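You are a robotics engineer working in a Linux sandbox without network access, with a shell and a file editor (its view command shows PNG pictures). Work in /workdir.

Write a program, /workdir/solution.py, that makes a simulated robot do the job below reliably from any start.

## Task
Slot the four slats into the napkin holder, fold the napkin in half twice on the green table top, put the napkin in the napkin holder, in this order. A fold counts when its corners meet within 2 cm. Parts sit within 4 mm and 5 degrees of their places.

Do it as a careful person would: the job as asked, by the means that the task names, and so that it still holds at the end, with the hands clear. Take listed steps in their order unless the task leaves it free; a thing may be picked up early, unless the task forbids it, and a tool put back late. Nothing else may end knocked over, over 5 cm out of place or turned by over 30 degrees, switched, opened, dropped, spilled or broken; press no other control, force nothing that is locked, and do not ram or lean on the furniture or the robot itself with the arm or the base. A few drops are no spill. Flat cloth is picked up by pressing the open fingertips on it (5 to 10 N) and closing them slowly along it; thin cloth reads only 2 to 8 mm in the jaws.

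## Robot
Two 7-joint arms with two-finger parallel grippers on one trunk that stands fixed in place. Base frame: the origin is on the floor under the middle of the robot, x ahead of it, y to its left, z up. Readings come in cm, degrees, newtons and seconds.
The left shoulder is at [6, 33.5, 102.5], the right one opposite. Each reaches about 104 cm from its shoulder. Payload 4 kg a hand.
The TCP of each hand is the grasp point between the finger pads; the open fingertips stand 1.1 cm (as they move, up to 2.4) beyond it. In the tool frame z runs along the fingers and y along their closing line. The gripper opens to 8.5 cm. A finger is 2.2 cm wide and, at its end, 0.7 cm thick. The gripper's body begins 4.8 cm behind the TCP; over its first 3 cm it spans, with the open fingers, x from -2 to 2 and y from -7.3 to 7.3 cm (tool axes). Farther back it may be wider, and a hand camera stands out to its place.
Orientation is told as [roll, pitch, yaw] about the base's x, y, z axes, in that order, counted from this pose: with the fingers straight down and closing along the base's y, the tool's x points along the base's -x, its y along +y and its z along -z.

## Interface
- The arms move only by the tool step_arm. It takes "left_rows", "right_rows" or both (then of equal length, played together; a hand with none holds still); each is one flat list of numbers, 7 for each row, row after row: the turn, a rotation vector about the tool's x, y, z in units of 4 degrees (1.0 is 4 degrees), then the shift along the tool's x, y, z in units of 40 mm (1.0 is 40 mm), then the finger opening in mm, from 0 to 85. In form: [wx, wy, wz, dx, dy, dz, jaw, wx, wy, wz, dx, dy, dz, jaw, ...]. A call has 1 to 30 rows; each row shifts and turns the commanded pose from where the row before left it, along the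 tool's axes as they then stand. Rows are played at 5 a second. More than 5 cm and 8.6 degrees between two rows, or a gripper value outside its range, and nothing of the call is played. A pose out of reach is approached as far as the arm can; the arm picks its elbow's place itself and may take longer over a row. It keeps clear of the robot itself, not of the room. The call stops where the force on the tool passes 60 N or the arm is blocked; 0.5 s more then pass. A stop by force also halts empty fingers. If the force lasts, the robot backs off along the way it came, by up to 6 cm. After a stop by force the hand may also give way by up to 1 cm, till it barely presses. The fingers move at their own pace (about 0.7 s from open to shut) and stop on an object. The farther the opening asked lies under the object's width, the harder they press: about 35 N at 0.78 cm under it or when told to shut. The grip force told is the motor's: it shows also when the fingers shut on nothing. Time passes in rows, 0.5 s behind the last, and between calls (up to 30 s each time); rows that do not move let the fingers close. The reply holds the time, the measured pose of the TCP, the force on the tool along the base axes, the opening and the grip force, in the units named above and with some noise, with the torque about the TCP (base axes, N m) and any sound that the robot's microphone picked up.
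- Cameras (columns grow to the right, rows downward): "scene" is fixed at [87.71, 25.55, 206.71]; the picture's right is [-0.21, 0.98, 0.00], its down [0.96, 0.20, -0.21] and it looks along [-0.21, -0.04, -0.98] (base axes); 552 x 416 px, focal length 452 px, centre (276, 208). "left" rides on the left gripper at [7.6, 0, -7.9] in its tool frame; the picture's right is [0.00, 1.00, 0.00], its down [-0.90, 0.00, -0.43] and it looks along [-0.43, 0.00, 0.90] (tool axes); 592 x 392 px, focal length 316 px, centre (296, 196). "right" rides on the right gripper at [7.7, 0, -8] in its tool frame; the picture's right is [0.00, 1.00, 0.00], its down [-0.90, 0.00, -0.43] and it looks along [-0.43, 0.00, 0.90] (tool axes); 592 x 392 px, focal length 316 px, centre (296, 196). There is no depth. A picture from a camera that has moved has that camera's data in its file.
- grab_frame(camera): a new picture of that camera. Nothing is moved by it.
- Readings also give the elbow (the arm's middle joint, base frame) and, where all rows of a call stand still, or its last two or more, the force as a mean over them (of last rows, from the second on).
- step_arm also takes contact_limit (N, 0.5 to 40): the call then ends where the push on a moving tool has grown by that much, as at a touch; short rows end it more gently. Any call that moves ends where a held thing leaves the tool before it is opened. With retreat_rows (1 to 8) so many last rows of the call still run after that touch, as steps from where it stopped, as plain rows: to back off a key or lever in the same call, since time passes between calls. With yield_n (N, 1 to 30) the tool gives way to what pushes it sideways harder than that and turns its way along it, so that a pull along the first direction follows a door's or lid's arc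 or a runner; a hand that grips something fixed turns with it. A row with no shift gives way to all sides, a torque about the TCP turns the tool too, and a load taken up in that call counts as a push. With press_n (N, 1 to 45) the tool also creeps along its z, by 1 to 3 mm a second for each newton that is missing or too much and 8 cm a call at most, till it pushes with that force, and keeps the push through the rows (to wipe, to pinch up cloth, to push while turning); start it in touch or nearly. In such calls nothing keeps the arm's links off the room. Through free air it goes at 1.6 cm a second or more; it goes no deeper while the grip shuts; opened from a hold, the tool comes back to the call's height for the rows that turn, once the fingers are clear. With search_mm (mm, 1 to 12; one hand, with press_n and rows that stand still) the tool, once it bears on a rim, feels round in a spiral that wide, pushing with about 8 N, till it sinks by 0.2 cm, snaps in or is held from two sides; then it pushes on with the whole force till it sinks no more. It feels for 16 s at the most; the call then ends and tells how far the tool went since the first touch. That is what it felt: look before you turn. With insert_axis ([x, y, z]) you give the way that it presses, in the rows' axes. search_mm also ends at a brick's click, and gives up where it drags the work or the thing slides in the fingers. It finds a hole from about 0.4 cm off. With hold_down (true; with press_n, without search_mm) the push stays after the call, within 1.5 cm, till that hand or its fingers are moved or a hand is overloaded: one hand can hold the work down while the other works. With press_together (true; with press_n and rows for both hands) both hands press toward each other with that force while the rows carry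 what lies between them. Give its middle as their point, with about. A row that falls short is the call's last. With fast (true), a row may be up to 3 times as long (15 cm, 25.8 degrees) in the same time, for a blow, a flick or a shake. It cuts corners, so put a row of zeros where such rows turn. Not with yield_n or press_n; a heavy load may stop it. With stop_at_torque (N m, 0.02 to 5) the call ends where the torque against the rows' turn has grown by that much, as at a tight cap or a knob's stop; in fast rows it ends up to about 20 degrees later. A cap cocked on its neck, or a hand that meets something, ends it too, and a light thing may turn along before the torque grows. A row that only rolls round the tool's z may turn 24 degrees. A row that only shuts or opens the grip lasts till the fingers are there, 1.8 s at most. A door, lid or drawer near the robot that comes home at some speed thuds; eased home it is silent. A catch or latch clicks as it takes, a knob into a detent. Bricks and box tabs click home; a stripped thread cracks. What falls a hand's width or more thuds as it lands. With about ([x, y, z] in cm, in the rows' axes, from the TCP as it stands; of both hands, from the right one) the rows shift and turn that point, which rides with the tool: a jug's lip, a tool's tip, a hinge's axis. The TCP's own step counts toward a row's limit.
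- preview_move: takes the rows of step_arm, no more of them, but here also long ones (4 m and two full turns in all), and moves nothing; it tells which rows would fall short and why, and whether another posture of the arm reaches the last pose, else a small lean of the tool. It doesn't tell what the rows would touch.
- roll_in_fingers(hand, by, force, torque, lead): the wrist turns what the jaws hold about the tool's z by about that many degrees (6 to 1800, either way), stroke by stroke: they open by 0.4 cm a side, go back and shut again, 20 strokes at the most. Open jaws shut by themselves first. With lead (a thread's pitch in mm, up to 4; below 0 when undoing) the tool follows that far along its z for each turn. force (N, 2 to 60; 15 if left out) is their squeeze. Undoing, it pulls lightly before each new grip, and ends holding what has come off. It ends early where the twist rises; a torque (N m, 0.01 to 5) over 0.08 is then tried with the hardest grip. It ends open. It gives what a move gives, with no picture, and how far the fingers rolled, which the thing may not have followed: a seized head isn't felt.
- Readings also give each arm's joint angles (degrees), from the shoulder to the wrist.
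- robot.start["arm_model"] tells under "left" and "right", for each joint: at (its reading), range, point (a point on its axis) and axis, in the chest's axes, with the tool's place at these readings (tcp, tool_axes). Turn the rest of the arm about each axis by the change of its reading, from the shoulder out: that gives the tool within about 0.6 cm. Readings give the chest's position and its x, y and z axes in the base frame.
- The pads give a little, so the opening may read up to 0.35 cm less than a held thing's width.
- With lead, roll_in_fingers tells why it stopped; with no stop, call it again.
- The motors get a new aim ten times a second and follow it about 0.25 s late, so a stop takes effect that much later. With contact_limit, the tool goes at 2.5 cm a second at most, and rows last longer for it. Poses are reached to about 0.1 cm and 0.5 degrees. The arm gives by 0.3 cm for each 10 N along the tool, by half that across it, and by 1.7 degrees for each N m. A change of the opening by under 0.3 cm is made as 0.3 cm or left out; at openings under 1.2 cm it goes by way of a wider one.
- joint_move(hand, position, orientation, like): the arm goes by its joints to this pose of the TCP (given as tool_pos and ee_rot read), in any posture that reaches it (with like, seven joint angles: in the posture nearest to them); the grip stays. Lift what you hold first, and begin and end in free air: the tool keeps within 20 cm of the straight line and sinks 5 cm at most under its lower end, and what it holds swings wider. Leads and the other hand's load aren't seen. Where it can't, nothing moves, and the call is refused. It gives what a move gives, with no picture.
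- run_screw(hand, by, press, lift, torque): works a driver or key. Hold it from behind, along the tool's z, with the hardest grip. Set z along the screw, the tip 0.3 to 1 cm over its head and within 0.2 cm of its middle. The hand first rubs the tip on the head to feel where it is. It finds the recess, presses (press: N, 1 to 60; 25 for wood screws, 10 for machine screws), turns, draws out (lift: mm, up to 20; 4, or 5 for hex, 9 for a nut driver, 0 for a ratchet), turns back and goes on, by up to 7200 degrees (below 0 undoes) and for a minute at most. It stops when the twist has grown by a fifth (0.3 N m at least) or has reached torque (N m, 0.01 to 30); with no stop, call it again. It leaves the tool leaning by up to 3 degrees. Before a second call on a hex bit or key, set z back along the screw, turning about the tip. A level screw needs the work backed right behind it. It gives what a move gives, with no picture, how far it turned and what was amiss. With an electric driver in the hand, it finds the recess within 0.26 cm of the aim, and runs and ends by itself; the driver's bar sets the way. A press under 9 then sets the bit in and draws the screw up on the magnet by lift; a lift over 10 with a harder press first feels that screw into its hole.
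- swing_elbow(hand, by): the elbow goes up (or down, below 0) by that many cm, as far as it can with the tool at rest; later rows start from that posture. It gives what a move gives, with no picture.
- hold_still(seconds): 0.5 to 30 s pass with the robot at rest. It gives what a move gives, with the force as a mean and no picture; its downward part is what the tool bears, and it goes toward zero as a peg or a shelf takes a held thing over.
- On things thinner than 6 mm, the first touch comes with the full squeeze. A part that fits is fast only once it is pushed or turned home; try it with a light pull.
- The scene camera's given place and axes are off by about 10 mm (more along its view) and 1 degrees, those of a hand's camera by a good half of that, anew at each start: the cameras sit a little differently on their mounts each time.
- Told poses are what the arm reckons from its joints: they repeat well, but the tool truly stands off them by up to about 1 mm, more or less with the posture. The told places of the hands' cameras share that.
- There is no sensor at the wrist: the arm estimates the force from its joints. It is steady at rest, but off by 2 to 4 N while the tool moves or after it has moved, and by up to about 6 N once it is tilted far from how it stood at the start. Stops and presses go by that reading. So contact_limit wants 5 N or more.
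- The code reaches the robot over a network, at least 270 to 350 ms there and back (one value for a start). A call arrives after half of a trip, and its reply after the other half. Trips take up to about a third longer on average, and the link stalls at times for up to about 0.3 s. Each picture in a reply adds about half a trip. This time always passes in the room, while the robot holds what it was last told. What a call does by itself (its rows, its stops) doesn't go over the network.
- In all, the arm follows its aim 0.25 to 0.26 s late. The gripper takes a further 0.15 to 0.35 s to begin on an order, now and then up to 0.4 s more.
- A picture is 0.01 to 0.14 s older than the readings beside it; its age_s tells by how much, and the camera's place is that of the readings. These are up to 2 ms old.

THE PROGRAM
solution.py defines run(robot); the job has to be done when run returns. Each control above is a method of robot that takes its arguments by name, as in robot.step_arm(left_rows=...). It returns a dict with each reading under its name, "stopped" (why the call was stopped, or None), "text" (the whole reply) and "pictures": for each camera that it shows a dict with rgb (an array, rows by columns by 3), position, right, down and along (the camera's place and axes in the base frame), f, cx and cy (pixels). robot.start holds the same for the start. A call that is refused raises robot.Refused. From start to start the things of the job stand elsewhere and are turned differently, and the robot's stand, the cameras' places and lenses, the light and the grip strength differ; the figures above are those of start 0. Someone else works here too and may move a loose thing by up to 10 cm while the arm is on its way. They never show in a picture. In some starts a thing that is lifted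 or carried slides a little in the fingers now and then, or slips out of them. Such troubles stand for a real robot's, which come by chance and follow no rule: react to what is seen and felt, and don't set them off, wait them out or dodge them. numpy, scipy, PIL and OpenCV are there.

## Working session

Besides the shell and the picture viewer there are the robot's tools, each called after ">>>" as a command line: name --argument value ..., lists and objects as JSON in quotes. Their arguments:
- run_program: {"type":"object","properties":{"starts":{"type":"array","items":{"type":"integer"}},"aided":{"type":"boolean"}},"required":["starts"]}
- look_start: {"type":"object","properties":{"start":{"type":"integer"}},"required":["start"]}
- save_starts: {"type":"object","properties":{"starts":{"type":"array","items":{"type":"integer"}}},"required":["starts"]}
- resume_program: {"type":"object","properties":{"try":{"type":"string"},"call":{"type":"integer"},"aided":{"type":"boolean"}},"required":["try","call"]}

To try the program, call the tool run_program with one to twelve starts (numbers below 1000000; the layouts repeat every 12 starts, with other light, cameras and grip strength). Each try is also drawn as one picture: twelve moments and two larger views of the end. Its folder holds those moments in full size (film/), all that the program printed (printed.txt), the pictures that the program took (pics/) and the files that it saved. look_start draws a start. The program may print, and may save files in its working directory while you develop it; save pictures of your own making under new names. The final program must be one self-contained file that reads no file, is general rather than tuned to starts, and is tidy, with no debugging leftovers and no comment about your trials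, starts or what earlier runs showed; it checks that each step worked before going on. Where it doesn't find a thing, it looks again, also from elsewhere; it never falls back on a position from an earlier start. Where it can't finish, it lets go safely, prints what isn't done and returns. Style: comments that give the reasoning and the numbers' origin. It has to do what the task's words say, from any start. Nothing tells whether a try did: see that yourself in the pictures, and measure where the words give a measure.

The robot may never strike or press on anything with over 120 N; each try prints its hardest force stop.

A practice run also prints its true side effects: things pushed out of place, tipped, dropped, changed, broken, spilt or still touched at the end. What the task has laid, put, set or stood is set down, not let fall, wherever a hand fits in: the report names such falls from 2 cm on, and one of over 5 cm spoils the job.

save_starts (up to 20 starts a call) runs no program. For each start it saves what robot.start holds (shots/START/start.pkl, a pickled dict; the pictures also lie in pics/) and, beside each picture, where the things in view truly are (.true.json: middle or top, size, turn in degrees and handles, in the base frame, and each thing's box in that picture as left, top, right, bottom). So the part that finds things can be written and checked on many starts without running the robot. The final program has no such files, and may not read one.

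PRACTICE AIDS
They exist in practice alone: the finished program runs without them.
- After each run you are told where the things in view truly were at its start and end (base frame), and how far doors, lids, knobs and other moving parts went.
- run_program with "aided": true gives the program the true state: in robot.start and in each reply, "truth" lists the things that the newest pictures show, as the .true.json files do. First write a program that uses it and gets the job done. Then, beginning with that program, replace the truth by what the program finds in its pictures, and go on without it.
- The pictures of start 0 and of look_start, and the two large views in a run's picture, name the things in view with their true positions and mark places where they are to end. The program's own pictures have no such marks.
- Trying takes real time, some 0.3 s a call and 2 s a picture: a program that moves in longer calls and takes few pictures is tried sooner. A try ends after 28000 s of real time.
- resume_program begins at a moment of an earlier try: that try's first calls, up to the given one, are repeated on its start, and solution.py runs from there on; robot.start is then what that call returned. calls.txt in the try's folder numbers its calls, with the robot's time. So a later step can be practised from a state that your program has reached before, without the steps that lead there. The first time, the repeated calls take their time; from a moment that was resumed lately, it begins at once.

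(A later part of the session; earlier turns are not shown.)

View /workdir/z.png

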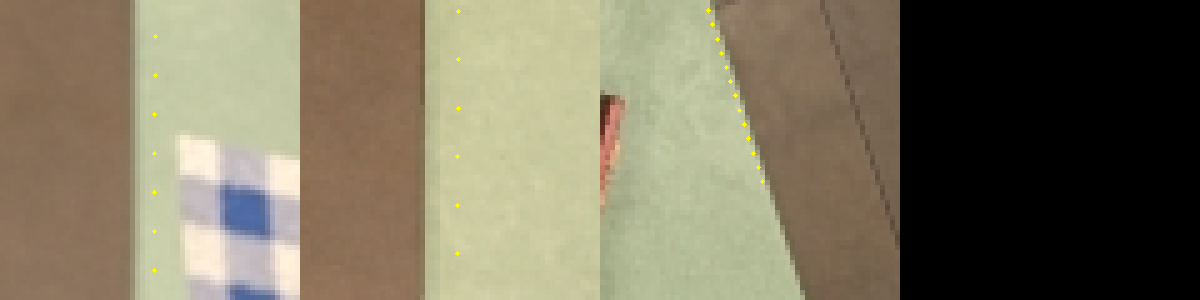

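```bash
cd /workdir; ls; ls src dev; wc -l src/*.py dev/*; cat src/a_head.py
```

```text
dev
m_hand.png
m_scene.png
pics
runs
shots
solution.py
src
start0
z.png
z2.png
dev:
base0.py
base1.py
build.sh
c3.py
c4.py
cl.py
cloth1.py
cloth2.py
dbg.py
drop.py
e10.py
e11.py
e12.py
e13.py
e14.py
e15.py
e16.py
e9.py
ev.sh
kin.py
lg.sh
lib.py
m1.py
mm.py
mock.py
mont.py
reach.py
sh.py
sum.sh
sum2.py
t1.py
v1.py
var.py
z_dev.py

src:
a_head.py
b_vision.py
c_bench.py
d_slats.py
e_napkin.py
y_run.py
   192 src/a_head.py
   394 src/b_vision.py
   141 src/c_bench.py
   371 src/d_slats.py
   197 src/e_napkin.py
    11 src/y_run.py
    33 dev/base0.py
    85 dev/base1.py
     6 dev/build.sh
    33 dev/c3.py
    50 dev/c4.py
    26 dev/cl.py
    24 dev/cloth1.py
    32 dev/cloth2.py
    23 dev/dbg.py
    13 dev/drop.py
    58 dev/e10.py
    72 dev/e11.py
   103 dev/e12.py
    94 dev/e13.py
    32 dev/e14.py
   115 dev/e15.py
    76 dev/e16.py
    62 dev/e9.py
     3 dev/ev.sh
    25 dev/kin.py
     3 dev/lg.sh
    42 dev/lib.py
   148 dev/m1.py
    19 dev/mm.py
    34 dev/mock.py
    14 dev/mont.py
    20 dev/reach.py
    23 dev/sh.py
     1 dev/sum.sh
    10 dev/sum2.py
    21 dev/t1.py
   215 dev/v1.py
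     2 dev/var.py
    78 dev/z_dev.py
  2901 total
"""Slot four slats into the napkin holder, fold the napkin twice, lay it in the holder."""
import itertools
import math

import cv2
import numpy as np
from scipy.spatial.transform import Rotation

HANDS = ("left", "right")
OTHER = {"left": "right", "right": "left"}
SIDE = {"left": 1, "right": -1}
UP = np.array([0.0, 0.0, 1.0])


class Mishap(Exception):
    """A step did not work; the program looks again and goes on from what it sees."""


class GiveUp(Exception):
    """The job cannot be finished."""


# ---------------------------------------------------------------- geometry

def unit(azimuth):
    a = math.radians(azimuth)
    return np.array([math.cos(a), math.sin(a), 0.0])


def azimuth_of(v):
    return math.degrees(math.atan2(v[1], v[0]))


def wrap(angle, period=360.0):
    return (angle + period / 2) % period - period / 2


def apart(a, b):
    """Distance seen from above."""
    return np.linalg.norm((np.asarray(a) - b)[..., :2], axis=-1)


def turn_by(rotvec):
    return cv2.Rodrigues(np.radians(np.array(rotvec, float)))[0]


def turn_z(angle):
    return turn_by([0.0, 0.0, angle])


def join_axes(heading, lean_x=0.0, lean_y=0.0):
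    """Tool axes with x towards the heading and the fingers leaning from straight down towards (lean_x, lean_y)."""
    return turn_by([lean_y, -lean_x, 0.0]) @ turn_z(heading) @ np.diag([1.0, -1.0, -1.0])


def split_axes(axes):
    """The inverse of join_axes."""
    d = axes[:, 2]
    lean = d[:2] / max(np.hypot(*d[:2]), 1e-9) * math.degrees(math.acos(np.clip(-d[2], -1, 1)))
    return np.r_[azimuth_of((turn_by([lean[1], -lean[0], 0]).T @ axes)[:, 0]), lean]


def tip_reach(opening):
    """How far the fingertips stand beyond the TCP: they swing on 5.75 cm links, from 1.1 (open) to 2.4 (shut)."""
    return math.sqrt(5.75 ** 2 - (opening / 2 - 0.55) ** 2) - 3.3


def gripper_points(opening):
    """Points on the outside of fingers, body and camera, in the tool's frame, for judging clearance."""
    y, tip = opening / 2, tip_reach(opening)
    profile = [(1.1, y, tip), (1.1, y + 0.75, tip), (1.1, y + 0.75, tip - 1.2), (1.1, y + 1.35, tip - 1.9),
               (1.35, y + 1.35, tip - 3.3), (1.35, y + 3.1, tip - 4.7), (2.0, 7.0, -6.0), (3.8, 4.0, -7.8)]
    rim = np.vstack([np.linspace(a, b, 4) for a, b in zip(profile, profile[1:])])
    camera = np.mgrid[6:9.1:1.5, -4.5:4.6:1.5, -6.5:-6].reshape(3, -1).T
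    return np.vstack([rim * [x, side, 1] for x in (-1, 0, 1) for side in (-1, 1)] + [camera])


# ---------------------------------------------------------------- arms

class Arms:
    """Turns tool poses (place, axes[, opening in cm]) into rows, and tells which poses are in reach."""
    UPPER_ARM, FOREARM, HAND = 42.08, 31.43, 30.95  # lengths between the joints of the arm model

    def __init__(self, robot):
        self.robot = robot
        self.reading = robot.start
        chest = np.array(robot.start["chest position"], float)
        self.shoulder = {h: chest + [6.0, SIDE[h] * 33.5, 0.0] for h in HANDS}
        self.jaw = {h: float(np.clip(robot.start[h + "_width"], 0, 8.5)) for h in HANDS}

    def pose(self, hand):
        turn = Rotation.from_euler("xyz", self.reading[hand + "_ee_rot"], degrees=True).as_matrix()
        return np.array(self.reading[hand + "_tool_pos"], float), turn @ np.diag([-1.0, 1.0, -1.0])

    def width(self, hand):
        return self.reading[hand + "_width"]

    def holds(self, hand):
        """Whether the shut fingers have something rigid between them."""
        return self.jaw[hand] == 0 and self.width(hand) > 0.45

    def posture(self, hand, place, axes):
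        """Shoulder-to-wrist distance, the three wrist angles and the arm's azimuth, with the elbow up."""
        d = axes[:, 2]
        span = place - self.HAND * d - self.shoulder[hand]
        stretch = np.linalg.norm(span)
        cosine = (stretch ** 2 + self.FOREARM ** 2 - self.UPPER_ARM ** 2) / (2 * stretch * self.FOREARM)
        slope = math.asin(span[2] / stretch) - math.acos(max(-1.0, min(1.0, cosine)))
        azimuth = azimuth_of(span)
        forearm = unit(azimuth) * math.cos(slope) + UP * math.sin(slope)
        under = unit(azimuth) * math.sin(slope) - UP * math.cos(slope)
        bend = math.degrees(math.acos(max(-1.0, min(1.0, forearm @ d))))
        twist = math.degrees(math.atan2(unit(azimuth + 90) @ d, under @ d))
        roll = math.degrees(math.atan2(forearm @ axes[:, 1], forearm @ axes[:, 0]))
        return stretch, bend, twist, roll, azimuth

    def margin(self, hand, place, axes, *_):
        """Room left to the nearest limit, roughly in cm; a nearly straight wrist counts as one, as it is singular."""
        stretch, bend, twist, roll, _ = self.posture(hand, place, axes)
        return min(73.4 - stretch, stretch - 26, (116 - bend) / 3, (bend - 18) / 3, (135 - abs(twist)) / 8,
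                   (170 - abs(roll)) / 5)

    def angles(self, hand, place, axes):
        """Heading and lean, the heading unwound so that the last joint stays within its range on the way."""
        angles = split_axes(axes)
        *_, roll, azimuth = self.posture(hand, place, axes)
        angles[0] = azimuth + roll + wrap(angles[0] - azimuth - roll)
        return angles

    def between(self, hand, start, goal, share):
        a, b = self.angles(hand, *start[:2]), self.angles(hand, *goal[:2])
        return start[0] + (goal[0] - start[0]) * share, join_axes(*(a + (b - a) * share))

    def rows(self, ways, step):
        """Rows of at most `step` cm and 8 degrees that take the hands through their poses together."""
        state = {h: (*self.pose(h), self.jaw[h]) for h in ways}
        rows = {h: [] for h in ways}
        for k in range(max(map(len, ways.values()))):
            goals = {h: (*way[min(k, len(way) - 1)], state[h][2])[:3] for h, way in ways.items()}
            count = 1
            for h, goal in goals.items():
                change = self.angles(h, *goal[:2]) - self.angles(h, *state[h][:2])
                count = max(count, math.ceil(np.linalg.norm(goal[0] - state[h][0]) / step - 0.02),
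                            math.ceil((abs(change[0]) + np.hypot(*change[1:])) / 8 - 0.02))
            for h, goal in goals.items():
                poses = [self.between(h, state[h], goal, i / count) for i in range(count + 1)]
                for (place, axes), (next_place, next_axes) in zip(poses, poses[1:]):
                    turn = Rotation.from_matrix(axes.T @ next_axes).as_rotvec(degrees=True)
                    rows[h].append([*turn / 4, *(next_place - place) @ axes / 4, goal[2] * 10])
            state = goals
        return rows

    def play(self, rows, **options):
        """Returns whether all rows were played to their end."""
        for first in range(0, len(next(iter(rows.values()))), 30):
            part = {h: r[first:first + 30] for h, r in rows.items()}
            flat = {h + "_rows": [float(x) for row in r for x in row] for h, r in part.items()}
            self.reading = self.robot.step_arm(**flat, **options)
            self.jaw.update({h: r[-1][6] / 10 for h, r in part.items()})
            text = self.reading["text"]
            if self.reading["stopped"] or "out of reach" in text:
                if "left the tool" in text:
                    self.settle(1.0)  # the fingers are still closing on nothing
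                return False
        return True

    def follow(self, ways, step=4.0, **options):
        if min(self.margin(h, *pose) for h, way in ways.items() for pose in way) < -2:
            raise Mishap("a pose lies out of reach")
        return self.play(self.rows(ways, step), **options)

    def move(self, hand, *way, step=4.0, **options):
        return self.follow({hand: way}, step, **options)

    def grip(self, hands, *openings, **options):
        return self.play({h: [[0.0] * 6 + [w * 10] for w in openings] for h in hands}, **options)

    def settle(self, seconds=0.5):
        self.reading = self.robot.hold_still(seconds=seconds)


    def reset_posture(self, hand):
        """Rows let the elbow drift, and can even take the wrist through its straight position. In free air, this puts
        the arm back into the posture that `margin` reckons with."""
        stretch, bend, twist, roll, azimuth = self.posture(hand, *self.pose(hand))
        joints = self.reading[hand + "_joint angles"]
        if joints[5] < 0:
            self.reading = self.robot.joint_move(
                hand=hand, position=self.reading[hand + "_tool_pos"], orientation=self.reading[hand + "_ee_rot"],
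                like=[-azimuth, 25.0, 0.0, 90.0, 0.0, bend, -roll])
        elif abs(joints[4]) > 20:
            self.reading = self.robot.swing_elbow(hand=hand, by=15)
```

```bash
cd /workdir; cat src/b_vision.py
```

```text
# ---------------------------------------------------------------- pictures

# The hand cameras' told place and axes (right, down, along) in the tool's frame.
CAMERA_PLACE = np.array([7.65, 0.0, -7.94])
CAMERA_AXES = np.array([[0, -0.9026, -0.4306], [1, 0, 0], [0, -0.4306, 0.9026]])
CUBE = np.array(list(itertools.product((-1.0, 1.0), repeat=3)))


def grow(mask, by):
    """Widens a mask by so many cells, or narrows it if `by` is negative."""
    disc = cv2.getStructuringElement(cv2.MORPH_ELLIPSE, (2 * abs(by) + 1,) * 2)
    return (cv2.dilate if by > 0 else cv2.erode)(mask.astype(np.uint8), disc) > 0


def patches(mask, least):
    """The connected patches of at least so many cells, the largest first."""
    count, labels, stats, _ = cv2.connectedComponentsWithStats(mask.astype(np.uint8), connectivity=4)
    return [labels == i for i in sorted(range(1, count), key=lambda i: -stats[i, 4]) if stats[i, 4] >= least]


def rectangle(points):
    """Middle, sides and turn (within 45 degrees) of the smallest rectangle round the points, seen from above."""
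    middle, sides, turn = cv2.minAreaRect(points[:, :2].astype(np.float32))
    if round((turn - wrap(turn, 90)) / 90) % 2:
        sides = sides[::-1]
    return np.r_[middle, points[0, 2]], np.array(sides), wrap(turn, 90)


class Camera:
    """What has been learnt of one camera: how it truly sits on its mount, and how it renders the table's green."""

    def __init__(self, off_cm, off_degrees):
        self.fix = np.zeros(6)
        self.spread = np.repeat([off_cm, off_degrees], 3)
        self.green = None


class View:
    """One picture, with its pixels sorted by colour."""

    def __init__(self, camera, picture):
        self.camera = camera
        self.told = (np.array(picture["position"], float),
                     np.array([picture["right"], picture["down"], picture["along"]], float).T)
        self.f, self.centre = picture["f"], np.array([picture["cx"], picture["cy"]]) - 0.5
        self.rgb = np.asarray(picture["rgb"], np.float32)
        self.size = np.array(self.rgb.shape[1::-1])
        # log(R/G) and log(G/B), counted from those of the table, are free of shading and of the camera's cast.
        smooth = cv2.GaussianBlur(self.rgb, (0, 0), 0.7) + 4
        tint, bright = np.log(smooth[..., :2] / smooth[..., 1:]), smooth.max(2)
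        if camera.green is None:
            lit = tint[(bright > 60) & (tint[..., 1] > 0.08)]
            greenness = lit[:, 1] - 3 * lit[:, 0]
            camera.green = np.median(lit[greenness > np.percentile(greenness, 90)], axis=0)
            for _ in range(3):
                camera.green = np.median(lit[np.linalg.norm(lit - camera.green, axis=1) < 0.07], axis=0)
        # The limits lie midway between the table (0, 0), wood (0.35, 0.15), slats (0.8, -0.1) and blue (-0.2, -0.6).
        a, b = np.moveaxis(tint - camera.green, 2, 0)
        self.red = (a - 0.45 * b > 0.45) & (bright > 25)
        pale = (bright > 232) & (a + b > 0.1) & (b > -0.01)  # wood so bright that its red is clipped
        self.wood = (pale | (a > 0.16) & (b > 0.7 * a - 0.24)) & ~self.red & (bright > 45)
        self.green = (np.abs(a) < 0.11) & (b > -0.09 + 0.7 * np.maximum(a, 0)) & ~pale & (bright > 35)
        self.blue = (b < -0.38) & (a < 0.05) & (bright > 35)
        self.dark = (bright < 62) & ~self.red & ~self.green
        # The napkin's white has the tint of the robot's grey, but even in shadow it is 0.6 times as bright as the table.
        table = np.median(bright[self.green]) if self.green.any() else 255
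        self.cloth = (b < -0.11) & (a < 0.2) & (bright > 0.6 * table) | self.blue & (b < -0.45)

    def pose(self, fix=None):
        fix = self.camera.fix if fix is None else fix
        place, axes = self.told
        return place + axes @ fix[:3], axes @ turn_by(fix[3:])

    def tool(self):
        """The pose of the tool that carried the camera."""
        axes = self.told[1] @ CAMERA_AXES.T
        return self.told[0] - axes @ CAMERA_PLACE, axes

    def project(self, points, fix=None):
        place, axes = self.pose(fix)
        local = (points - place) @ axes
        return self.centre + self.f * local[..., :2] / np.maximum(local[..., 2:], 0.5)

    def on_level(self, pixels, z):
        """Where the rays of these pixels meet the height z."""
        place, axes = self.pose()
        pixels = np.asarray(pixels, float)
        rays = np.concatenate([(pixels - self.centre) / self.f, np.ones(pixels.shape[:-1] + (1,))], -1) @ axes.T
        return place + rays * (z - place[2]) / np.minimum(rays[..., 2:], -0.05)

    def at(self, mask, pixels, outside=False):
        cell = np.rint(pixels).astype(int)
        inside = ((cell >= 0) & (cell < self.size)).all(-1)
        cell = np.clip(cell, 0, self.size - 1)
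        return np.where(inside, mask[cell[..., 1], cell[..., 0]], outside)

    def shows(self, mask, points, outside=False):
        return self.at(mask, self.project(points), outside)

    def cover(self, things):
        """The pixels that these things take up."""
        mask = np.zeros(self.rgb.shape[:2], np.uint8)
        for thing in things:
            for middle, half in thing.boxes:
                corners = np.clip(self.project(thing.world(middle + CUBE * half)), -4000, 4000)
                cv2.fillConvexPoly(mask, cv2.convexHull(np.rint(corners * 8).astype(np.int32)), 1, shift=3)
        return mask > 0

    def table_top(self):
        """The pixels of the table and of what lies on it: the hull of the large green patches."""
        green = patches(grow(self.green, -2), 1200)
        mask = np.zeros(self.rgb.shape[:2], np.uint8)
        if green:
            cv2.fillConvexPoly(mask, cv2.convexHull(np.argwhere(np.any(green, axis=0))[:, ::-1].astype(np.int32)), 1)
        return mask > 0


class Thing:
    """A rigid thing made of boxes, each a (middle, half sizes) in the thing's own frame."""
    boxes = ()

    def __init__(self, place, axes, boxes=None):
        self.place, self.axes = np.array(place, float), axes
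        self.boxes = self.boxes if boxes is None else np.array(boxes, float)
        self.support = None  # set by fit: for each view, the share of the outline found where it should be

    def world(self, points):
        return self.place + np.asarray(points) @ self.axes.T

    def local(self, points):
        return (points - self.place) @ self.axes

    def moved(self, change):
        return type(self)(self.world(change[:3]), self.axes @ turn_by(change[3:6]), self.boxes)

    def distance(self, points):
        excess = np.abs(self.local(points)[..., None, :] - self.boxes[:, 0]) - self.boxes[:, 1]
        return (np.linalg.norm(np.maximum(excess, 0), axis=-1) + np.minimum(excess.max(-1), 0)).min(-1)

    def edges(self, eye):
        """(start, end, outward) of each edge between a face that the eye sees and one that it doesn't."""
        for middle, half in self.boxes:
            facing = np.array([eye - middle < -half, eye - middle > half])
            for (k, i, j), si, sj in itertools.product(((0, 1, 2), (1, 2, 0), (2, 0, 1)), (0, 1), (0, 1)):
                if facing[si, i] != facing[sj, j]:
                    out = np.zeros(3)
                    out[[i, j]] = 2 * si - 1, 2 * sj - 1
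                    along = np.eye(3)[k] * (half[k] - 0.2)  # corners are blurred
                    yield middle + out * half - along, middle + out * half + along, out

    def outline(self, view):
        """Points of the silhouette, their pixels and the outward normals there."""
        rows = []
        for start, end, out in self.edges(self.local(view.pose()[0])):
            length = np.linalg.norm(end - start)
            points = np.linspace(start, end, max(4, int(length / 0.4)))
            rows.append([points, points + 0.05 * (end - start) / length, points + 0.05 * out])
        points = np.concatenate(rows, axis=1)
        pixels, along, outward = view.project(self.world(points))
        normals = (along - pixels)[:, ::-1] * [1, -1]
        normals /= np.linalg.norm(normals, axis=1, keepdims=True) + 1e-9
        normals *= np.sign(((outward - pixels) * normals).sum(1))[:, None]
        keep = ((pixels > 5) & (pixels < view.size - 6)).all(1)
        if len(self.boxes) > 1:
            keep &= ~view.at(view.cover([self]), pixels + 2.5 * normals)
        return points[0, keep], pixels[keep], normals[keep]


class Slat(Thing):
    """Axes: along its length, through its faces, across its width. Sizes as measured in calibrated pictures."""
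    boxes = np.array([([0, 0, 0], [9.65, 0.45, 2.0])])
    body = np.mgrid[-9.4:9.5:0.94, -0.25:0.3:0.5, -1.8:1.9:0.9].reshape(3, -1).T
    weight, shading = 0.2, 1

    @staticmethod
    def colours(view):
        return view.red, ~view.red & ~view.dark

    def flipped(self, along, across):
        """The same slat with its axes named the other way round (signs of 1 or -1)."""
        return Slat(self.place, self.axes * [along, along * across, across])

    def lowest(self):
        return self.world(CUBE * self.boxes[0, 1])[:, 2].min()


class Holder(Thing):
    """Its origin is the middle of the base's top. Sizes as measured in calibrated pictures: a base of 24 x 24 x 1 cm,
    and posts 3.2 cm high, each a core with two outer cheeks and an inner pillar, between which the slots lie."""
    POST = 3.2
    SLOT_LINE, SLOT_END = 10.45, 9.75
    boxes = np.array([([0, 0, -0.5], [12, 12, 0.5])] + [
        ([sx * x, sy * y, 1.6], [a, b, 1.6]) for sx, sy in CUBE[::2, :2]
        for x, y, a, b in ((10.78, 10.78, 1.03, 1.03), (11.46, 9.4, 0.35, 0.35), (9.4, 11.46, 0.35, 0.35),
                           (9.45, 9.45, 0.4, 0.4))])
    weight, shading = 0.05, 1

    @staticmethod
    def colours(view):
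        return view.wood | view.red, ~view.wood & ~view.red & ~view.dark

    def slot(self, k):
        """A slat seated in side k."""
        return Slat(self.world(unit(90 * k) * self.SLOT_LINE + 2.0 * UP), self.axes @ turn_z(90 * k + 90))

    def filled(self, sides):
        """The holder with slats in these sides."""
        slats = [(self.local(self.slot(k).place), np.abs(turn_z(90 * k + 90) @ Slat.boxes[0, 1])) for k in sides]
        return Holder(self.place, self.axes, [*Holder.boxes, *slats])


class OpenFingers(Thing):
    """The straight edges of the two pads at full opening, in the tool's frame, short of their rounded corners.
    They move with the camera, so the arm's own errors don't enter and they weigh much more than the holder."""
    weight, shading = 2.0, 0

    @staticmethod
    def colours(view):
        return ~view.green & ~view.wood & ~view.red, view.green

    def edges(self, eye):
        for side in (1, -1):
            yield from np.array([([-1.02, 4.25, -1.2], [-1.02, 4.25, 0.4], [-1, -1, 0]),
                                 ([-0.55, 4.25, 0.91], [0.55, 4.25, 0.91], [0, -1, 1]),
                                 ([1.1, 4.94, 0.1], [1.1, 4.94, 0.55], [1, 1, 0]),
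                                 ([1.0, 4.45, 0.79], [1.0, 4.8, 0.79], [1, 0, 1])]) * [1, side, 1]


class Rim(Thing):
    """The table's edge that faces the robot: x runs into the table, y along the edge."""
    weight, shading = 0.05, 0

    @staticmethod
    def colours(view):
        return view.green, view.wood

    def edges(self, eye):
        yield np.array([[0, -40.0, 0], [0, 40, 0], [-1, 0, 0]])


def find_edges(view, thing, reach, hidden):
    """Looks along each normal of the outline, up to `reach` pixels, for the change from the thing's colour to the
    background's. Returns the points that have one, their normals, where it lies, and how many points were in view."""
    points, pixels, normals = thing.outline(view)
    if hidden is not None:
        clear = ~view.at(hidden, pixels - 3 * normals) & ~view.at(hidden, pixels + 3 * normals)
        points, pixels, normals = points[clear], pixels[clear], normals[clear]
    steps = np.arange(-reach - 3, reach + 3.5)
    inside, outside = (view.at(m, pixels[:, None] + steps[:, None] * normals[:, None]) for m in thing.colours(view))
    crossing = inside[:, 1:-5] & inside[:, 2:-4] & outside[:, 5:-1] & outside[:, 6:]
    found = crossing.any(1)
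    offset = steps[3:-3][np.where(crossing, np.abs(steps[3:-3]), np.inf).argmin(1)][found]
    pixels, normals = pixels[found], normals[found]
    # To a fraction of a pixel: add up how much of the inner colour the blurred pixels hold. For coloured things only
    # the hue counts, as their side faces and shadows change the brightness right at the edge.
    for _ in range(3 if found.any() else 0):
        line = pixels[:, None] + (offset[:, None] + np.arange(-3.5, 3.6, 0.5))[..., None] * normals[:, None]
        colour = cv2.remap(view.rgb, line.astype(np.float32), None, cv2.INTER_LINEAR, borderMode=cv2.BORDER_REPLICATE)
        inner, outer = colour[:, :3].mean(1), colour[:, -3:].mean(1)
        grey = (inner + outer) / (np.linalg.norm(inner + outer, axis=1, keepdims=True) + 1e-6)
        axis = inner - outer - thing.shading * grey * ((inner - outer) * grey).sum(1, keepdims=True)
        share = ((colour - outer[:, None]) * axis[:, None]).sum(2) / (((inner - outer) * axis).sum(1)[:, None] + 1e-6)
        offset = offset + np.clip(0.5 * share[:, 3:-3].sum(1) - 2.25, -1.5, 1.5)
    return points[found], normals, (pixels * normals).sum(1) + offset, len(points)


def fit(thing, views, freedom, reaches=(12, 8, 5, 3, 2, 2), cameras=(), known=(), hidden=None):
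    """Moves the thing till its silhouette lies on the edges seen (robust least squares). `freedom` is how far off it
    may be, in cm and degrees along and about its own axes. The mounts of `cameras` are fitted along with it, helped
    by `known`, pairs of a view and a thing whose place is certain."""
    spread = np.concatenate([freedom] + [camera.spread for camera in cameras])
    free = np.flatnonzero(spread)
    x = np.concatenate([np.zeros(6)] + [camera.fix for camera in cameras])
    sights = [(view, None) for view in views] + list(known)

    def misfit(x):
        moved, fixes = thing.moved(x), dict(zip(cameras, x[6:].reshape(-1, 6)))
        return [(view.project((other or moved).world(points), fixes.get(view.camera)) * normals).sum(1) - edge
                for (view, other), (points, normals, edge, _) in zip(sights, matches)]

    for reach in reaches:
        matches = [find_edges(view, other or thing.moved(x), reach, hidden) for view, other in sights]
        trust = np.concatenate([np.full(len(m[0]), (other or thing).weight) for m, (_, other) in zip(matches, sights)])
        for _ in range(2):
            error = np.concatenate(misfit(x))
            slope = np.array([np.concatenate(misfit(x + 0.01 * np.eye(len(x))[i])) - error for i in free]).T / 0.01
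            weight = trust / (1 + (error / (0.3 * reach)) ** 2)
            x[free] -= np.linalg.solve(slope.T @ (slope * weight[:, None]) + np.diag(spread[free] ** -2.0),
                                       slope.T @ (weight * error) + x[free] / spread[free] ** 2)
        for camera, fix in zip(cameras, x[6:].reshape(-1, 6)):
            camera.fix = fix.copy()
    fitted = thing.moved(x)
    fitted.support = np.array([(np.abs(e) < 1.5).sum() / max(m[3], 20) for e, m in zip(misfit(x), matches)])
    return fitted


def find_holder(view, level, level_doubt=0.0, last=None):
    """The holder, as the square of wood on the table, or None. `level` is the height of its base's top, if doubtful
    to be corrected from its size in the picture; its sides keep the numbers that they had in `last`."""
    eye = view.pose()[0]
    span = view.f / (eye[2] - level)  # pixels to a cm
    wood = (view.wood | view.red) & view.table_top()
    for patch in patches(grow(grow(grow(wood, int(0.8 * span)), -int(0.8 * span) - int(2.5 * span)), int(2.5 * span)), 200 * span ** 2):
        middle, sides, turn = rectangle(view.on_level(np.argwhere(patch)[:, ::-1], level))
        if level_doubt:
            middle = eye + (middle - eye) * np.clip(24.3 / sides.mean(), 0.7, 1.4)
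        if last:
            turn += 90 * round((azimuth_of(last.axes[:, 0]) - turn) / 90)
        holder = fit(Holder(middle, turn_z(turn), last and last.boxes), [view], [2, 2, level_doubt, 0, 0, 5],
                     (20, 12, 8, 5, 3, 2, 2))
        if holder.support[0] > 0.5:
            return holder
    return None


def filled_share(slat, views):
    """How much of the slat's body falls on red, or where the fingers or the picture's border hide it."""
    return np.mean([view.shows(view.red | view.dark, slat.world(Slat.body), True) for view in views])


def find_slats(views, spot, level, seated):
    """The loose slats round a spot, however they lie. Space is carved down to what is red in all views; slats are
    the straight bars in it, and the roll of each is that which fits the edges best."""
    cells = spot * [1, 1, 0] + np.mgrid[-17:17:0.4, -17:17:0.4, level + 0.4:level + 10:0.4].reshape(3, -1).T
    for view in views:
        cells = cells[view.shows(view.red | view.dark, cells, True)]
    cells = cells[np.sum([view.shows(view.red, cells) for view in views], axis=0) >= len(views) - 1]
    for slat in seated:
        cells = cells[slat.distance(cells) > 0.8]
    chance, slats = np.random.default_rng(0), []
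    for _ in range(7):
        if len(cells) < 200:
            break
        best = 0, None, None
        for a, b in chance.choice(cells, (600, 2)):
            if np.linalg.norm(a - b) > 9:
                along = (b - a) / np.linalg.norm(b - a)
                where = (cells - a) @ along
                near = ((cells - a) ** 2).sum(1) - where ** 2 < 0.7 ** 2
                count = np.minimum(np.unique(np.floor(where[near]), return_counts=True)[1], 12).sum()
                best = max(best, (count, a, along), key=lambda entry: entry[0])
        if best[0] < 100:
            break
        _, middle, along = best
        for _ in range(4):
            where = (cells - middle) @ along
            bar = ((cells - middle) ** 2).sum(1) - where ** 2 < 2.3 ** 2
            middle = cells[bar].mean(0)
            along = np.linalg.eigh(np.cov(cells[bar].T))[1][:, 2]
        middle = middle + along * np.percentile((cells[bar] - middle) @ along, [1, 99]).mean()
        level_side = unit(azimuth_of(along) + 90)
        upright, tries = np.c_[along, level_side, np.cross(along, level_side)], []
        for roll in np.arange(0, 180, 22.5):
            slat = Slat(middle, upright @ turn_by([roll, 0, 0]))
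            slat.place[2] += max(0.0, level - slat.lowest())
            tries.append(fit(slat, views, [1.5, 1, 1, 15, 5, 5], (14, 9, 5, 3, 2)))
        slat = max(tries, key=lambda s: s.support.mean() + filled_share(s, views))
        # The roll is what the pictures tell least well, and a slat cannot rest a few degrees off its edge or face.
        roll = wrap(math.degrees(math.atan2(*slat.axes[2, 1:])), 90)
        if abs(roll) < 14:
            slat = fit(slat.moved([0, 0, 0, -roll, 0, 0]), views, [1, 1, 1, 0, 2, 2], (5, 3, 2))
        if slat.support.mean() > 0.3 and filled_share(slat, views) > 0.8 and slat.lowest() > level - 0.6 and all(
                (other.distance(slat.world(Slat.body)) < 0).mean() < 0.1 for other in slats + seated):
            slats.append(slat)
            bar = slat.distance(cells) < 1.2
        cells = cells[~bar]
    # In a row of slats, the images of different ones can add up to a ghost above them, which has no red of its own.
    low = [slat for slat in slats if slat.lowest() < level + 1.5]
    return [slat for slat in slats if slat in low or max(
        view.shows(view.red & ~grow(view.cover(low + seated), 2), slat.world(Slat.body)).mean() for view in views) > 0.15]



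class Outline:
    """The napkin as it lies, in the rim's frame. Its corners run near left, near right, far right, far left."""

    def __init__(self, points):
        self.middle, self.sides, self.turn = rectangle(points)
        self.corners = np.array([points[np.argmax(points @ unit(self.turn + a))] for a in (135, -135, -45, 45)])
        self.fullness = cv2.contourArea(points[:, :2].astype(np.float32)) / self.sides.prod()


def cloth_points(view, rim, height=0.0):
    """The border of the napkin's pixels, cast on the table, or None if there are none."""
    span = view.f / (view.pose()[0][2] - rim.place[2])  # pixels to a cm
    blue = grow(grow(view.blue, -1), 1)
    # No part of the check lies more than 2.5 cm from a blue square.
    mask = grow(grow(grow(view.cloth, 1), -3), 2) & (cv2.distanceTransform((~blue).astype(np.uint8), cv2.DIST_L2, 5) < 2.8 * span)
    patch = max(patches(mask, 12 * span ** 2), key=lambda p: (p & blue).sum(), default=None)
    if patch is None:
        return None
    border = max(cv2.findContours(patch.astype(np.uint8), cv2.RETR_EXTERNAL, cv2.CHAIN_APPROX_NONE)[0], key=len)[:, 0]
    return rim.local(view.on_level(border, rim.place[2] + height)) * [1, 1, 0]
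```

```bash
cd /workdir; cat src/c_bench.py; cat src/e_napkin.py; cat src/y_run.py
```

```text
# ---------------------------------------------------------------- the workplace

class Bench:
    """The robot at the table: moving about, looking, and what is known of table and holder."""

    def __init__(self, robot):
        self.robot, self.arms = robot, Arms(robot)
        # The mounts' errors as the robot's description gives them.
        self.cameras = {"scene": Camera(1.2, 1.0), "left": Camera(0.5, 0.6), "right": Camera(0.5, 0.6)}
        self.table = self.holder = None
        self.seated = []

    @property
    def level(self):
        """The height of the table top, 1 cm under the holder's floor."""
        return self.holder.place[2] - 1.0

    def go(self, ways, step=4.0):
        """A move through free air."""
        if not self.arms.follow(ways, step):
            raise Mishap("a move was cut short")

    def rest(self, *hands):
        """Before the shoulder and outward: clear of the table, the other arm and the scene camera's view."""
        arms = self.arms
        for hand in hands:
            place = arms.shoulder[hand] + [33, 22 * SIDE[hand], -3]
            if np.linalg.norm(arms.pose(hand)[0] - place) > 3:
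                arms.move(hand, (place, join_axes(50 * SIDE[hand]), 0 if arms.holds(hand) else 8.5))
                arms.reset_posture(hand)
            if np.linalg.norm(arms.pose(hand)[0] - place) > 3:
                self.go({hand: [(place, join_axes(50 * SIDE[hand]))]})

    def rise(self, hand, by, opening=None):
        """Lifts a hand, drawing it towards the shoulder as far as the arm needs for that."""
        place, axes = self.arms.pose(hand)
        inward = unit(azimuth_of(self.arms.shoulder[hand] - place))
        way = [place + UP * by + inward * d for d in range(8)]
        goal = next((p for p in way if self.arms.margin(hand, p, axes) > 0), way[0])
        return self.arms.move(hand, (goal, axes, self.arms.jaw[hand] if opening is None else opening), step=2.0)

    def look(self, camera):
        if camera != "scene":
            self.arms.settle()
        return View(self.cameras[camera], self.robot.grab_frame(camera=camera)["pictures"][camera])

    def look_at(self, hand, target, distance, slant=(0, 0), heading=None):
        """A picture of the target, with the line of sight leaning by `slant`, or as near to that as the arm reaches."""
        arms = self.arms
        outward = azimuth_of(target - arms.shoulder[hand])
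        now = arms.angles(hand, *arms.pose(hand))[0]
        best = math.inf, None
        for extra, turn in itertools.product(range(-20, 61, 4), outward + np.arange(-150, 151, 15)):
            turn = turn if heading is None else heading
            sight = join_axes(turn, *(slant + unit(outward)[:2] * extra))
            axes = np.c_[sight[:, 1], -sight[:, 0], sight[:, 2]] @ CAMERA_AXES.T
            place = target - sight[:, 2] * distance - axes @ CAMERA_PLACE
            # With the fingers near upright, the wrist stays well bent on the way from one view to the next.
            cost = abs(extra) + 0.5 * np.hypot(*split_axes(axes)[1:]) + 0.02 * abs(turn - now)
            if cost < best[0] and arms.margin(hand, place, axes) > 1.5 and place[2] > self.level + 13:
                best = cost, (place, axes, 8.5)
        if best[1]:
            self.rest(OTHER[hand])
            self.go({hand: [best[1]]})
            return self.look(hand)
        raise Mishap("a place cannot be looked at")

    def nearer_hand(self, target):
        return min(HANDS, key=lambda h: apart(target, self.arms.shoulder[h]))

    def search_holder(self):
        """The scene camera first, then the hand cameras from high up along the table."""
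        self.rest(*HANDS)
        # Before anything is measured, the holder is taken to be at desk height, and its size tells the rest.
        level, doubt = (self.holder.place[2], 0.0) if self.table else (75.0, 4.0)
        for hand, ahead, aside in ((None, 0, 0), ("right", 65, 25), ("left", 65, -10), ("left", 65, 20)):
            if hand:
                self.go({hand: [(self.arms.shoulder[hand] + [ahead - 25, aside, 12], join_axes(0, 40), 8.5)]})
            holder = find_holder(self.look(hand or "scene"), level, doubt, self.holder)
            self.rest(*HANDS)
            if holder:
                self.holder = holder
                return
        raise GiveUp("the napkin holder is not to be seen")

    def calibrate(self):
        """Finds the holder, the table's height and the three cameras' true mounts in one fit. Each hand sees the
        holder with four turns of the wrist, which tells a fault of the mount from one in the holder's place."""
        for _ in range(4):
            self.search_holder()
            views = []
            for hand in ("right", "left"):
                outward = azimuth_of(self.holder.place - self.arms.shoulder[hand])
                for turn, distance in ((-130, 40), (-50, 33), (30, 42), (110, 33)):
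                    views.append(self.look_at(hand, self.holder.place, distance, heading=outward + turn * SIDE[hand]))
                    self.holder = find_holder(views[-1], self.holder.place[2], 2.0, self.holder) or self.holder
            for camera in self.cameras.values():
                camera.fix = np.zeros(6)
            holder = fit(self.holder, views, [2, 2, 2, 0, 0, 3], (30, 22, 14, 10, 6, 4, 3, 2, 2),
                         [self.cameras[h] for h in HANDS], [(view, OpenFingers(*view.tool())) for view in views])
            self.rest(*HANDS)
            scene = self.look("scene")
            seen = fit(holder, [scene], np.zeros(6), (16, 12, 8, 5, 3, 2), [self.cameras["scene"]])
            # If the holder was moved meanwhile, some of the views don't agree.
            if holder.support[:len(views)].min() > 0.5 and seen.support[0] > 0.4:
                self.holder = holder
                middle, sides, turn = rectangle(scene.on_level(np.argwhere(grow(scene.table_top(), 2))[:, ::-1], self.level))
                self.table = Thing(middle, turn_z(turn), [([0, 0, -1.5], [*sides / 2, 1.5])])
                return
        raise GiveUp("the pictures of the holder do not agree")

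    def table_cells(self, height, border=0.0, pitch=0.5):
        """A grid over the table, at that height above it."""
        a, b = self.table.boxes[0, 1, :2] + border
        x, y = np.mgrid[-a:a:pitch, -b:b:pitch]
        return self.table.world(np.dstack([x, y, np.full(x.shape, height)]))

    def inside_rim(self, points):
        """How far the points lie from the table's nearest edge."""
        return (self.table.boxes[0, 1, :2] - np.abs(self.table.local(points)[..., :2])).min(-1)

    def inspect_holder(self, hand=None):
        """Measures the holder from above and tells which of its sides have a slat seated. Returns the view."""
        for _ in range(3):
            view = self.look_at(hand or self.nearer_hand(self.holder.place), self.holder.place, 36)
            holder = fit(self.holder, [view], [1, 1, 0, 0, 0, 3])
            if holder.support[0] < 0.6:
                holder = find_holder(view, self.holder.place[2], last=self.holder)
            if not holder:
                self.search_holder()
                continue
            moved = apart(holder.place, self.holder.place)
            # Seen from the holder's middle, a slat that stands 0.4 cm high shows 1 pixel further out.
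            slats = [fit(holder.slot(k), [view], [0.05, 0.03, 0.03, 0, 0, 0], (3, 2)) for k in range(4)]
            self.seated = [k for k in range(4) if slats[k].support[0] > 0.38 and filled_share(slats[k], [view]) > 0.75]
            self.holder = fit(holder.filled(self.seated), [view], [0.3, 0.3, 0, 0, 0, 1], (4, 3, 2))
            if moved < 4:
                return view
        raise Mishap("the holder could not be measured")


# ---------------------------------------------------------------- napkin

X, Y = np.eye(3)[:2]


def line(start, end, count):
    return list(np.linspace(start, end, count + 1)[1:])


class Folding:
    """Folds the napkin and puts it away. Places are in the rim's frame unless said otherwise."""
    OVERHANG = 2.7
    HEM = 2.5
    INSET = 1.7
    PRESS = 8
    TWIST_HEADING = 0
    ONE_HAND = True

    def __init__(self, bench):
        self.bench, self.arms = bench, bench.arms
        self.rim = Rim(bench.table.world([1 - bench.table.boxes[0, 1, 0], 0, 0]), bench.table.axes)
        self.napkin = None

    def survey(self, spot=None):
        bench, rim = self.bench, self.rim
        for attempt in range(4):
            if spot is None:
                bench.rest(*HANDS)
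                points = cloth_points(bench.look("scene"), rim)
                spot = rectangle(points)[0]
            slant = math.degrees(math.atan2(spot[0] - 7, 42))
            view = bench.look_at("left", rim.world(spot), 44, rim.axes[:2, 0] * slant, 90)
            if self.napkin is None:
                self.rim = rim = fit(rim, [view], [2, 0, 0, 0, 0, 2], (20, 10, 5, 3, 2))
            points = cloth_points(view, rim)
            if points is not None:
                self.napkin = Outline(points)
                if apart(self.napkin.middle, spot) < 6:
                    return self.napkin
            spot = None if points is None else self.napkin.middle
        raise GiveUp("the napkin is not to be seen")

    def lane(self):
        """The middle of the free stretch of table that the napkin lies in."""
        bench = self.bench
        cells, scene = bench.table_cells(1.0), bench.look("scene")
        taken = scene.shows(grow(grow(scene.wood | scene.red, -1), 1), cells) & (bench.inside_rim(cells) > 2.5)
        taken = self.rim.local(np.vstack([cells[taken], bench.holder.world(CUBE * [12, 12, 0])]))
        taken = taken[taken[:, 0] < 36, 1]
        now = self.napkin.middle[1]
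        return max(now + np.arange(-12, 12.1, 0.25), key=lambda y: min(np.abs(taken - y).min(), 21) - 0.05 * abs(y - now))

    def tips(self, point, axes, opening=0.0):
        axes = self.rim.axes @ axes
        return self.rim.world(point) - axes[:, 2] * tip_reach(opening), axes, opening

    def slide(self, start, end, heading, turn, opening=8.5):
        bench, arms = self.bench, self.arms
        bench.go({"left": [self.tips(start + UP * z, join_axes(heading), opening) for z in (8, 3)]})
        bench.go({"left": [self.tips(start + UP * 0.5, join_axes(heading), opening)]}, 1.0)
        arms.grip(["left"], *[opening] * 6, press_n=self.PRESS)
        depth = arms.pose("left")[0][2] - self.tips(start, join_axes(heading), opening)[0][2]
        count = int(max(apart(start, end) / 0.8, abs(turn) / 4)) + 1
        way = [self.tips(p + UP * depth, join_axes(heading + t), opening)
               for p, t in zip(line(start, end, count), line(0, turn, count))]
        arms.move("left", *way, way[-1], press_n=self.PRESS)
        bench.go({"left": [self.tips(end + UP * z, join_axes(heading + turn), opening) for z in (1.5, 4, 9)]})

    def to_rim(self, lane):
        for _ in range(4):
            napkin = self.napkin
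            left, right = napkin.corners[:2]
            edge, turn = (left + right) / 2, azimuth_of(left - right) - 90
            if max(abs(left[0] + self.OVERHANG), abs(right[0] + self.OVERHANG)) < 0.45 and abs(edge[1] - lane) < 3:
                return
            goal = np.array([-self.OVERHANG, lane, 0])
            self.slide(edge + unit(turn) * 5, goal + 5 * X, turn, -turn)
            self.survey(napkin.middle + goal - edge)
        raise Mishap("the napkin does not come to the table's edge")

    def scoop(self):
        bench, arms = self.bench, self.arms
        corners = dict(zip(HANDS, self.napkin.corners))
        narrow = apart(corners["left"], corners["right"]) < 24
        axes = {h: turn_by([0, -33, 0]) @ turn_by([side, 0, 0]) @ join_axes(90)
                for h, side in zip(HANDS, (-25 if narrow else -15, 0))}
        grips = {h: np.array([-0.2, corners[h][1] - SIDE[h] * self.INSET, 0.5]) - self.lead(axes[h]) for h in HANDS}

        def pose(hand, x, z, opening):
            return self.tips(grips[hand] + [x, 0, z] + self.upward(axes[hand]) * opening / 2, axes[hand], opening)

        bench.go({h: [self.tips(grips[h] + [-4, 4 * SIDE[h], 10], axes[h], 6.5)] for h in HANDS})
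        bench.go({h: [pose(h, -5, 3, 6.5), pose(h, -4, -3, 6.5), pose(h, -1.2, -2.9, 6.5)] for h in HANDS}, 2.5)
        self.peek()
        bench.go({h: [pose(h, -1.2 * k, -2.9 * k, 6.5 * k) for k in line(1, 0, 9) + [0] * 3] for h in HANDS})
        if min(arms.width(h) for h in HANDS) < 0.08:
            raise Mishap("the napkin is not in the fingers")
        return grips, axes, corners

    def peek(self):
        pass

    @staticmethod
    def lead(axes):
        d = axes[:, 2] * [1, 0, 1] / np.linalg.norm(axes[::2, 2])
        return d * 1.1 * abs(axes[:, 0] @ d)

    @staticmethod
    def upward(axes):
        return axes[:, 1] * np.sign(axes[2, 1])

    def fold(self, landing, lane):
        bench, arms = self.bench, self.arms
        hanging = self.napkin.sides[0] - self.HEM
        grips, axes, corners = self.scoop()
        edge = (corners["left"] + corners["right"]) / 2

        def poses(keys):
            return {h: [self.tips(grips[h] + [x + 0.2, y - edge[1] - 0.1 * SIDE[h], z - 0.5], axes[h]) for x, y, z in keys]
                    for h in HANDS}

        start, lifted, hung = [-0.2, edge[1], 0.5], [3, edge[1], 18], [landing - 2.5, lane, hanging + 2]
        laid = np.array([landing + 19, lane, hanging - 17.65])
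        bench.go(poses(line(start, lifted, 9) + line(lifted, hung, 9)))
        arms.settle(1.0)
        self.peek()
        bench.go(poses(line(hung, laid, 22)))
        hover = np.array([landing + self.HEM + 2.5, lane, 3.5])
        bench.go(poses([laid + (hover - laid) * t + (UP - X) * 2.8 * t * (1 - t) for t in line(0, 1, 12)]))
        ways = {}
        for hand in HANDS:
            expected = np.array([landing, lane + corners[hand][1] - edge[1], 0])
            points = cloth_points(bench.look(hand), self.rim)
            points = points[apart(points, expected) < 6]
            corner = points[np.argmax(points @ [-1, SIDE[hand], 0])]
            log("corner", hand, self.rim.world(expected), self.rim.world(corner))
            goal = corner + (grips[hand] - corners[hand]) * [1, 1, 0] + UP * (grips[hand][2] + 0.3)
            now = grips[hand] + [hover[0] + 0.2, lane - edge[1], hover[2] - 0.5]
            ways[hand] = [self.tips(p, axes[hand]) for p in line(now, goal + 1.2 * UP, 4) + line(goal + 1.2 * UP, goal, 2)]
        bench.go(ways)
        self.peek()
        ways = {}
        for hand in HANDS:
            place, turned = arms.pose(hand)
            place, back = place + self.upward(turned) * 0.8, -self.rim.axes[:, 0]
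            ways[hand] = [(place + back * d, turned, 1.6) for d in (0, 0, 0, 1, 2, 3, 4)] + [
                (place + back * 5 + UP * 2, turned, 5), (place + back * 3 + UP * 10, turned, 5)]
        bench.go(ways)
        self.survey(np.array([landing + 8, lane, 0]))

    def put_away(self):
        bench, arms, holder = self.bench, self.arms, self.bench.holder
        depth = self.napkin.sides[0]
        grips, axes, corners = self.scoop()
        middle = (corners["left"] + corners["right"]) / 2 * Y
        turn = wrap(azimuth_of(holder.axes[:, 0]) + 5, 90) - 5
        far, hanging = unit(turn), depth - self.HEM

        def poses(keys):
            ways = {h: [] for h in HANDS}
            for hand, (*point, turned, lean) in itertools.product(HANDS, keys):
                tip = point + turn_z(turned) @ (grips[hand] - middle - 0.5 * UP)
                local = turn_z(turned) @ turn_by([0, -lean, 0]) @ turn_by([(-25, 0)[hand == "right"] + (33 - lean) * 0.3, 0, 0]) @ join_axes(90)
                outward = unit(azimuth_of(tip - arms.shoulder[hand]))
                for extra in range(40):
                    leaning = turn_by(np.cross(outward, UP) * extra) @ local
                    pose = tip - leaning[:, 2] * tip_reach(0), leaning, 0
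                    if arms.margin(hand, *pose) > 1:
                        break
                ways[hand].append(pose)
            return ways

        here = self.rim.world(middle)
        start, lifted = [*here + 0.5 * UP, 0, 33], [*here + 6 * X + UP * (hanging + 7.5), 0, 10]
        over, landed = ([*holder.place + far * 7.5 + UP * (hanging + z), turn, 10] for z in (6, 0.7))
        low, down = ([*holder.place + far * (self.HEM - depth / 2 + 0.3) + UP * z, turn, 10] for z in (2.2, 0.8))
        bench.go(poses(line(start, lifted, 12) + line(lifted, over, 18)))
        arms.settle(1.0)
        bench.go(poses(line(over, landed, 5) + line(landed, low, 14) + line(low, down, 2)))
        self.peek()
        now = {h: arms.pose(h) for h in HANDS}
        bench.go({h: [(place - axes[:, 2] * d, axes, 1.6) for d in (0, 0, 0, 1, 2, 3, 4, 8, 12)] for h, (place, axes) in now.items()})

    def run(self):
        self.survey()
        lane = self.lane()
        log("lane", lane, self.rim.place, azimuth_of(self.rim.axes[:, 0]))
        self.to_rim(self.napkin.middle[1] + np.clip(lane - self.napkin.middle[1], -2, 2))
        self.fold(9, lane)
        self.slide(self.napkin.middle, np.array([17, lane, 0]), self.TWIST_HEADING + self.napkin.turn, -90 - self.napkin.turn)
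        self.survey(np.array([17, lane, 0]))
        self.to_rim(lane)
        self.fold(4, lane)
        self.to_rim(lane)
        self.put_away()
        self.bench.inspect_holder()

# ---------------------------------------------------------------- the job

def run(robot):
    bench = Bench(robot)
    try:
        bench.calibrate()
        Slatting(bench).run()
        bench.rest(*HANDS)
    except (GiveUp, Mishap) as reason:
        print("Not finished:", reason)
```

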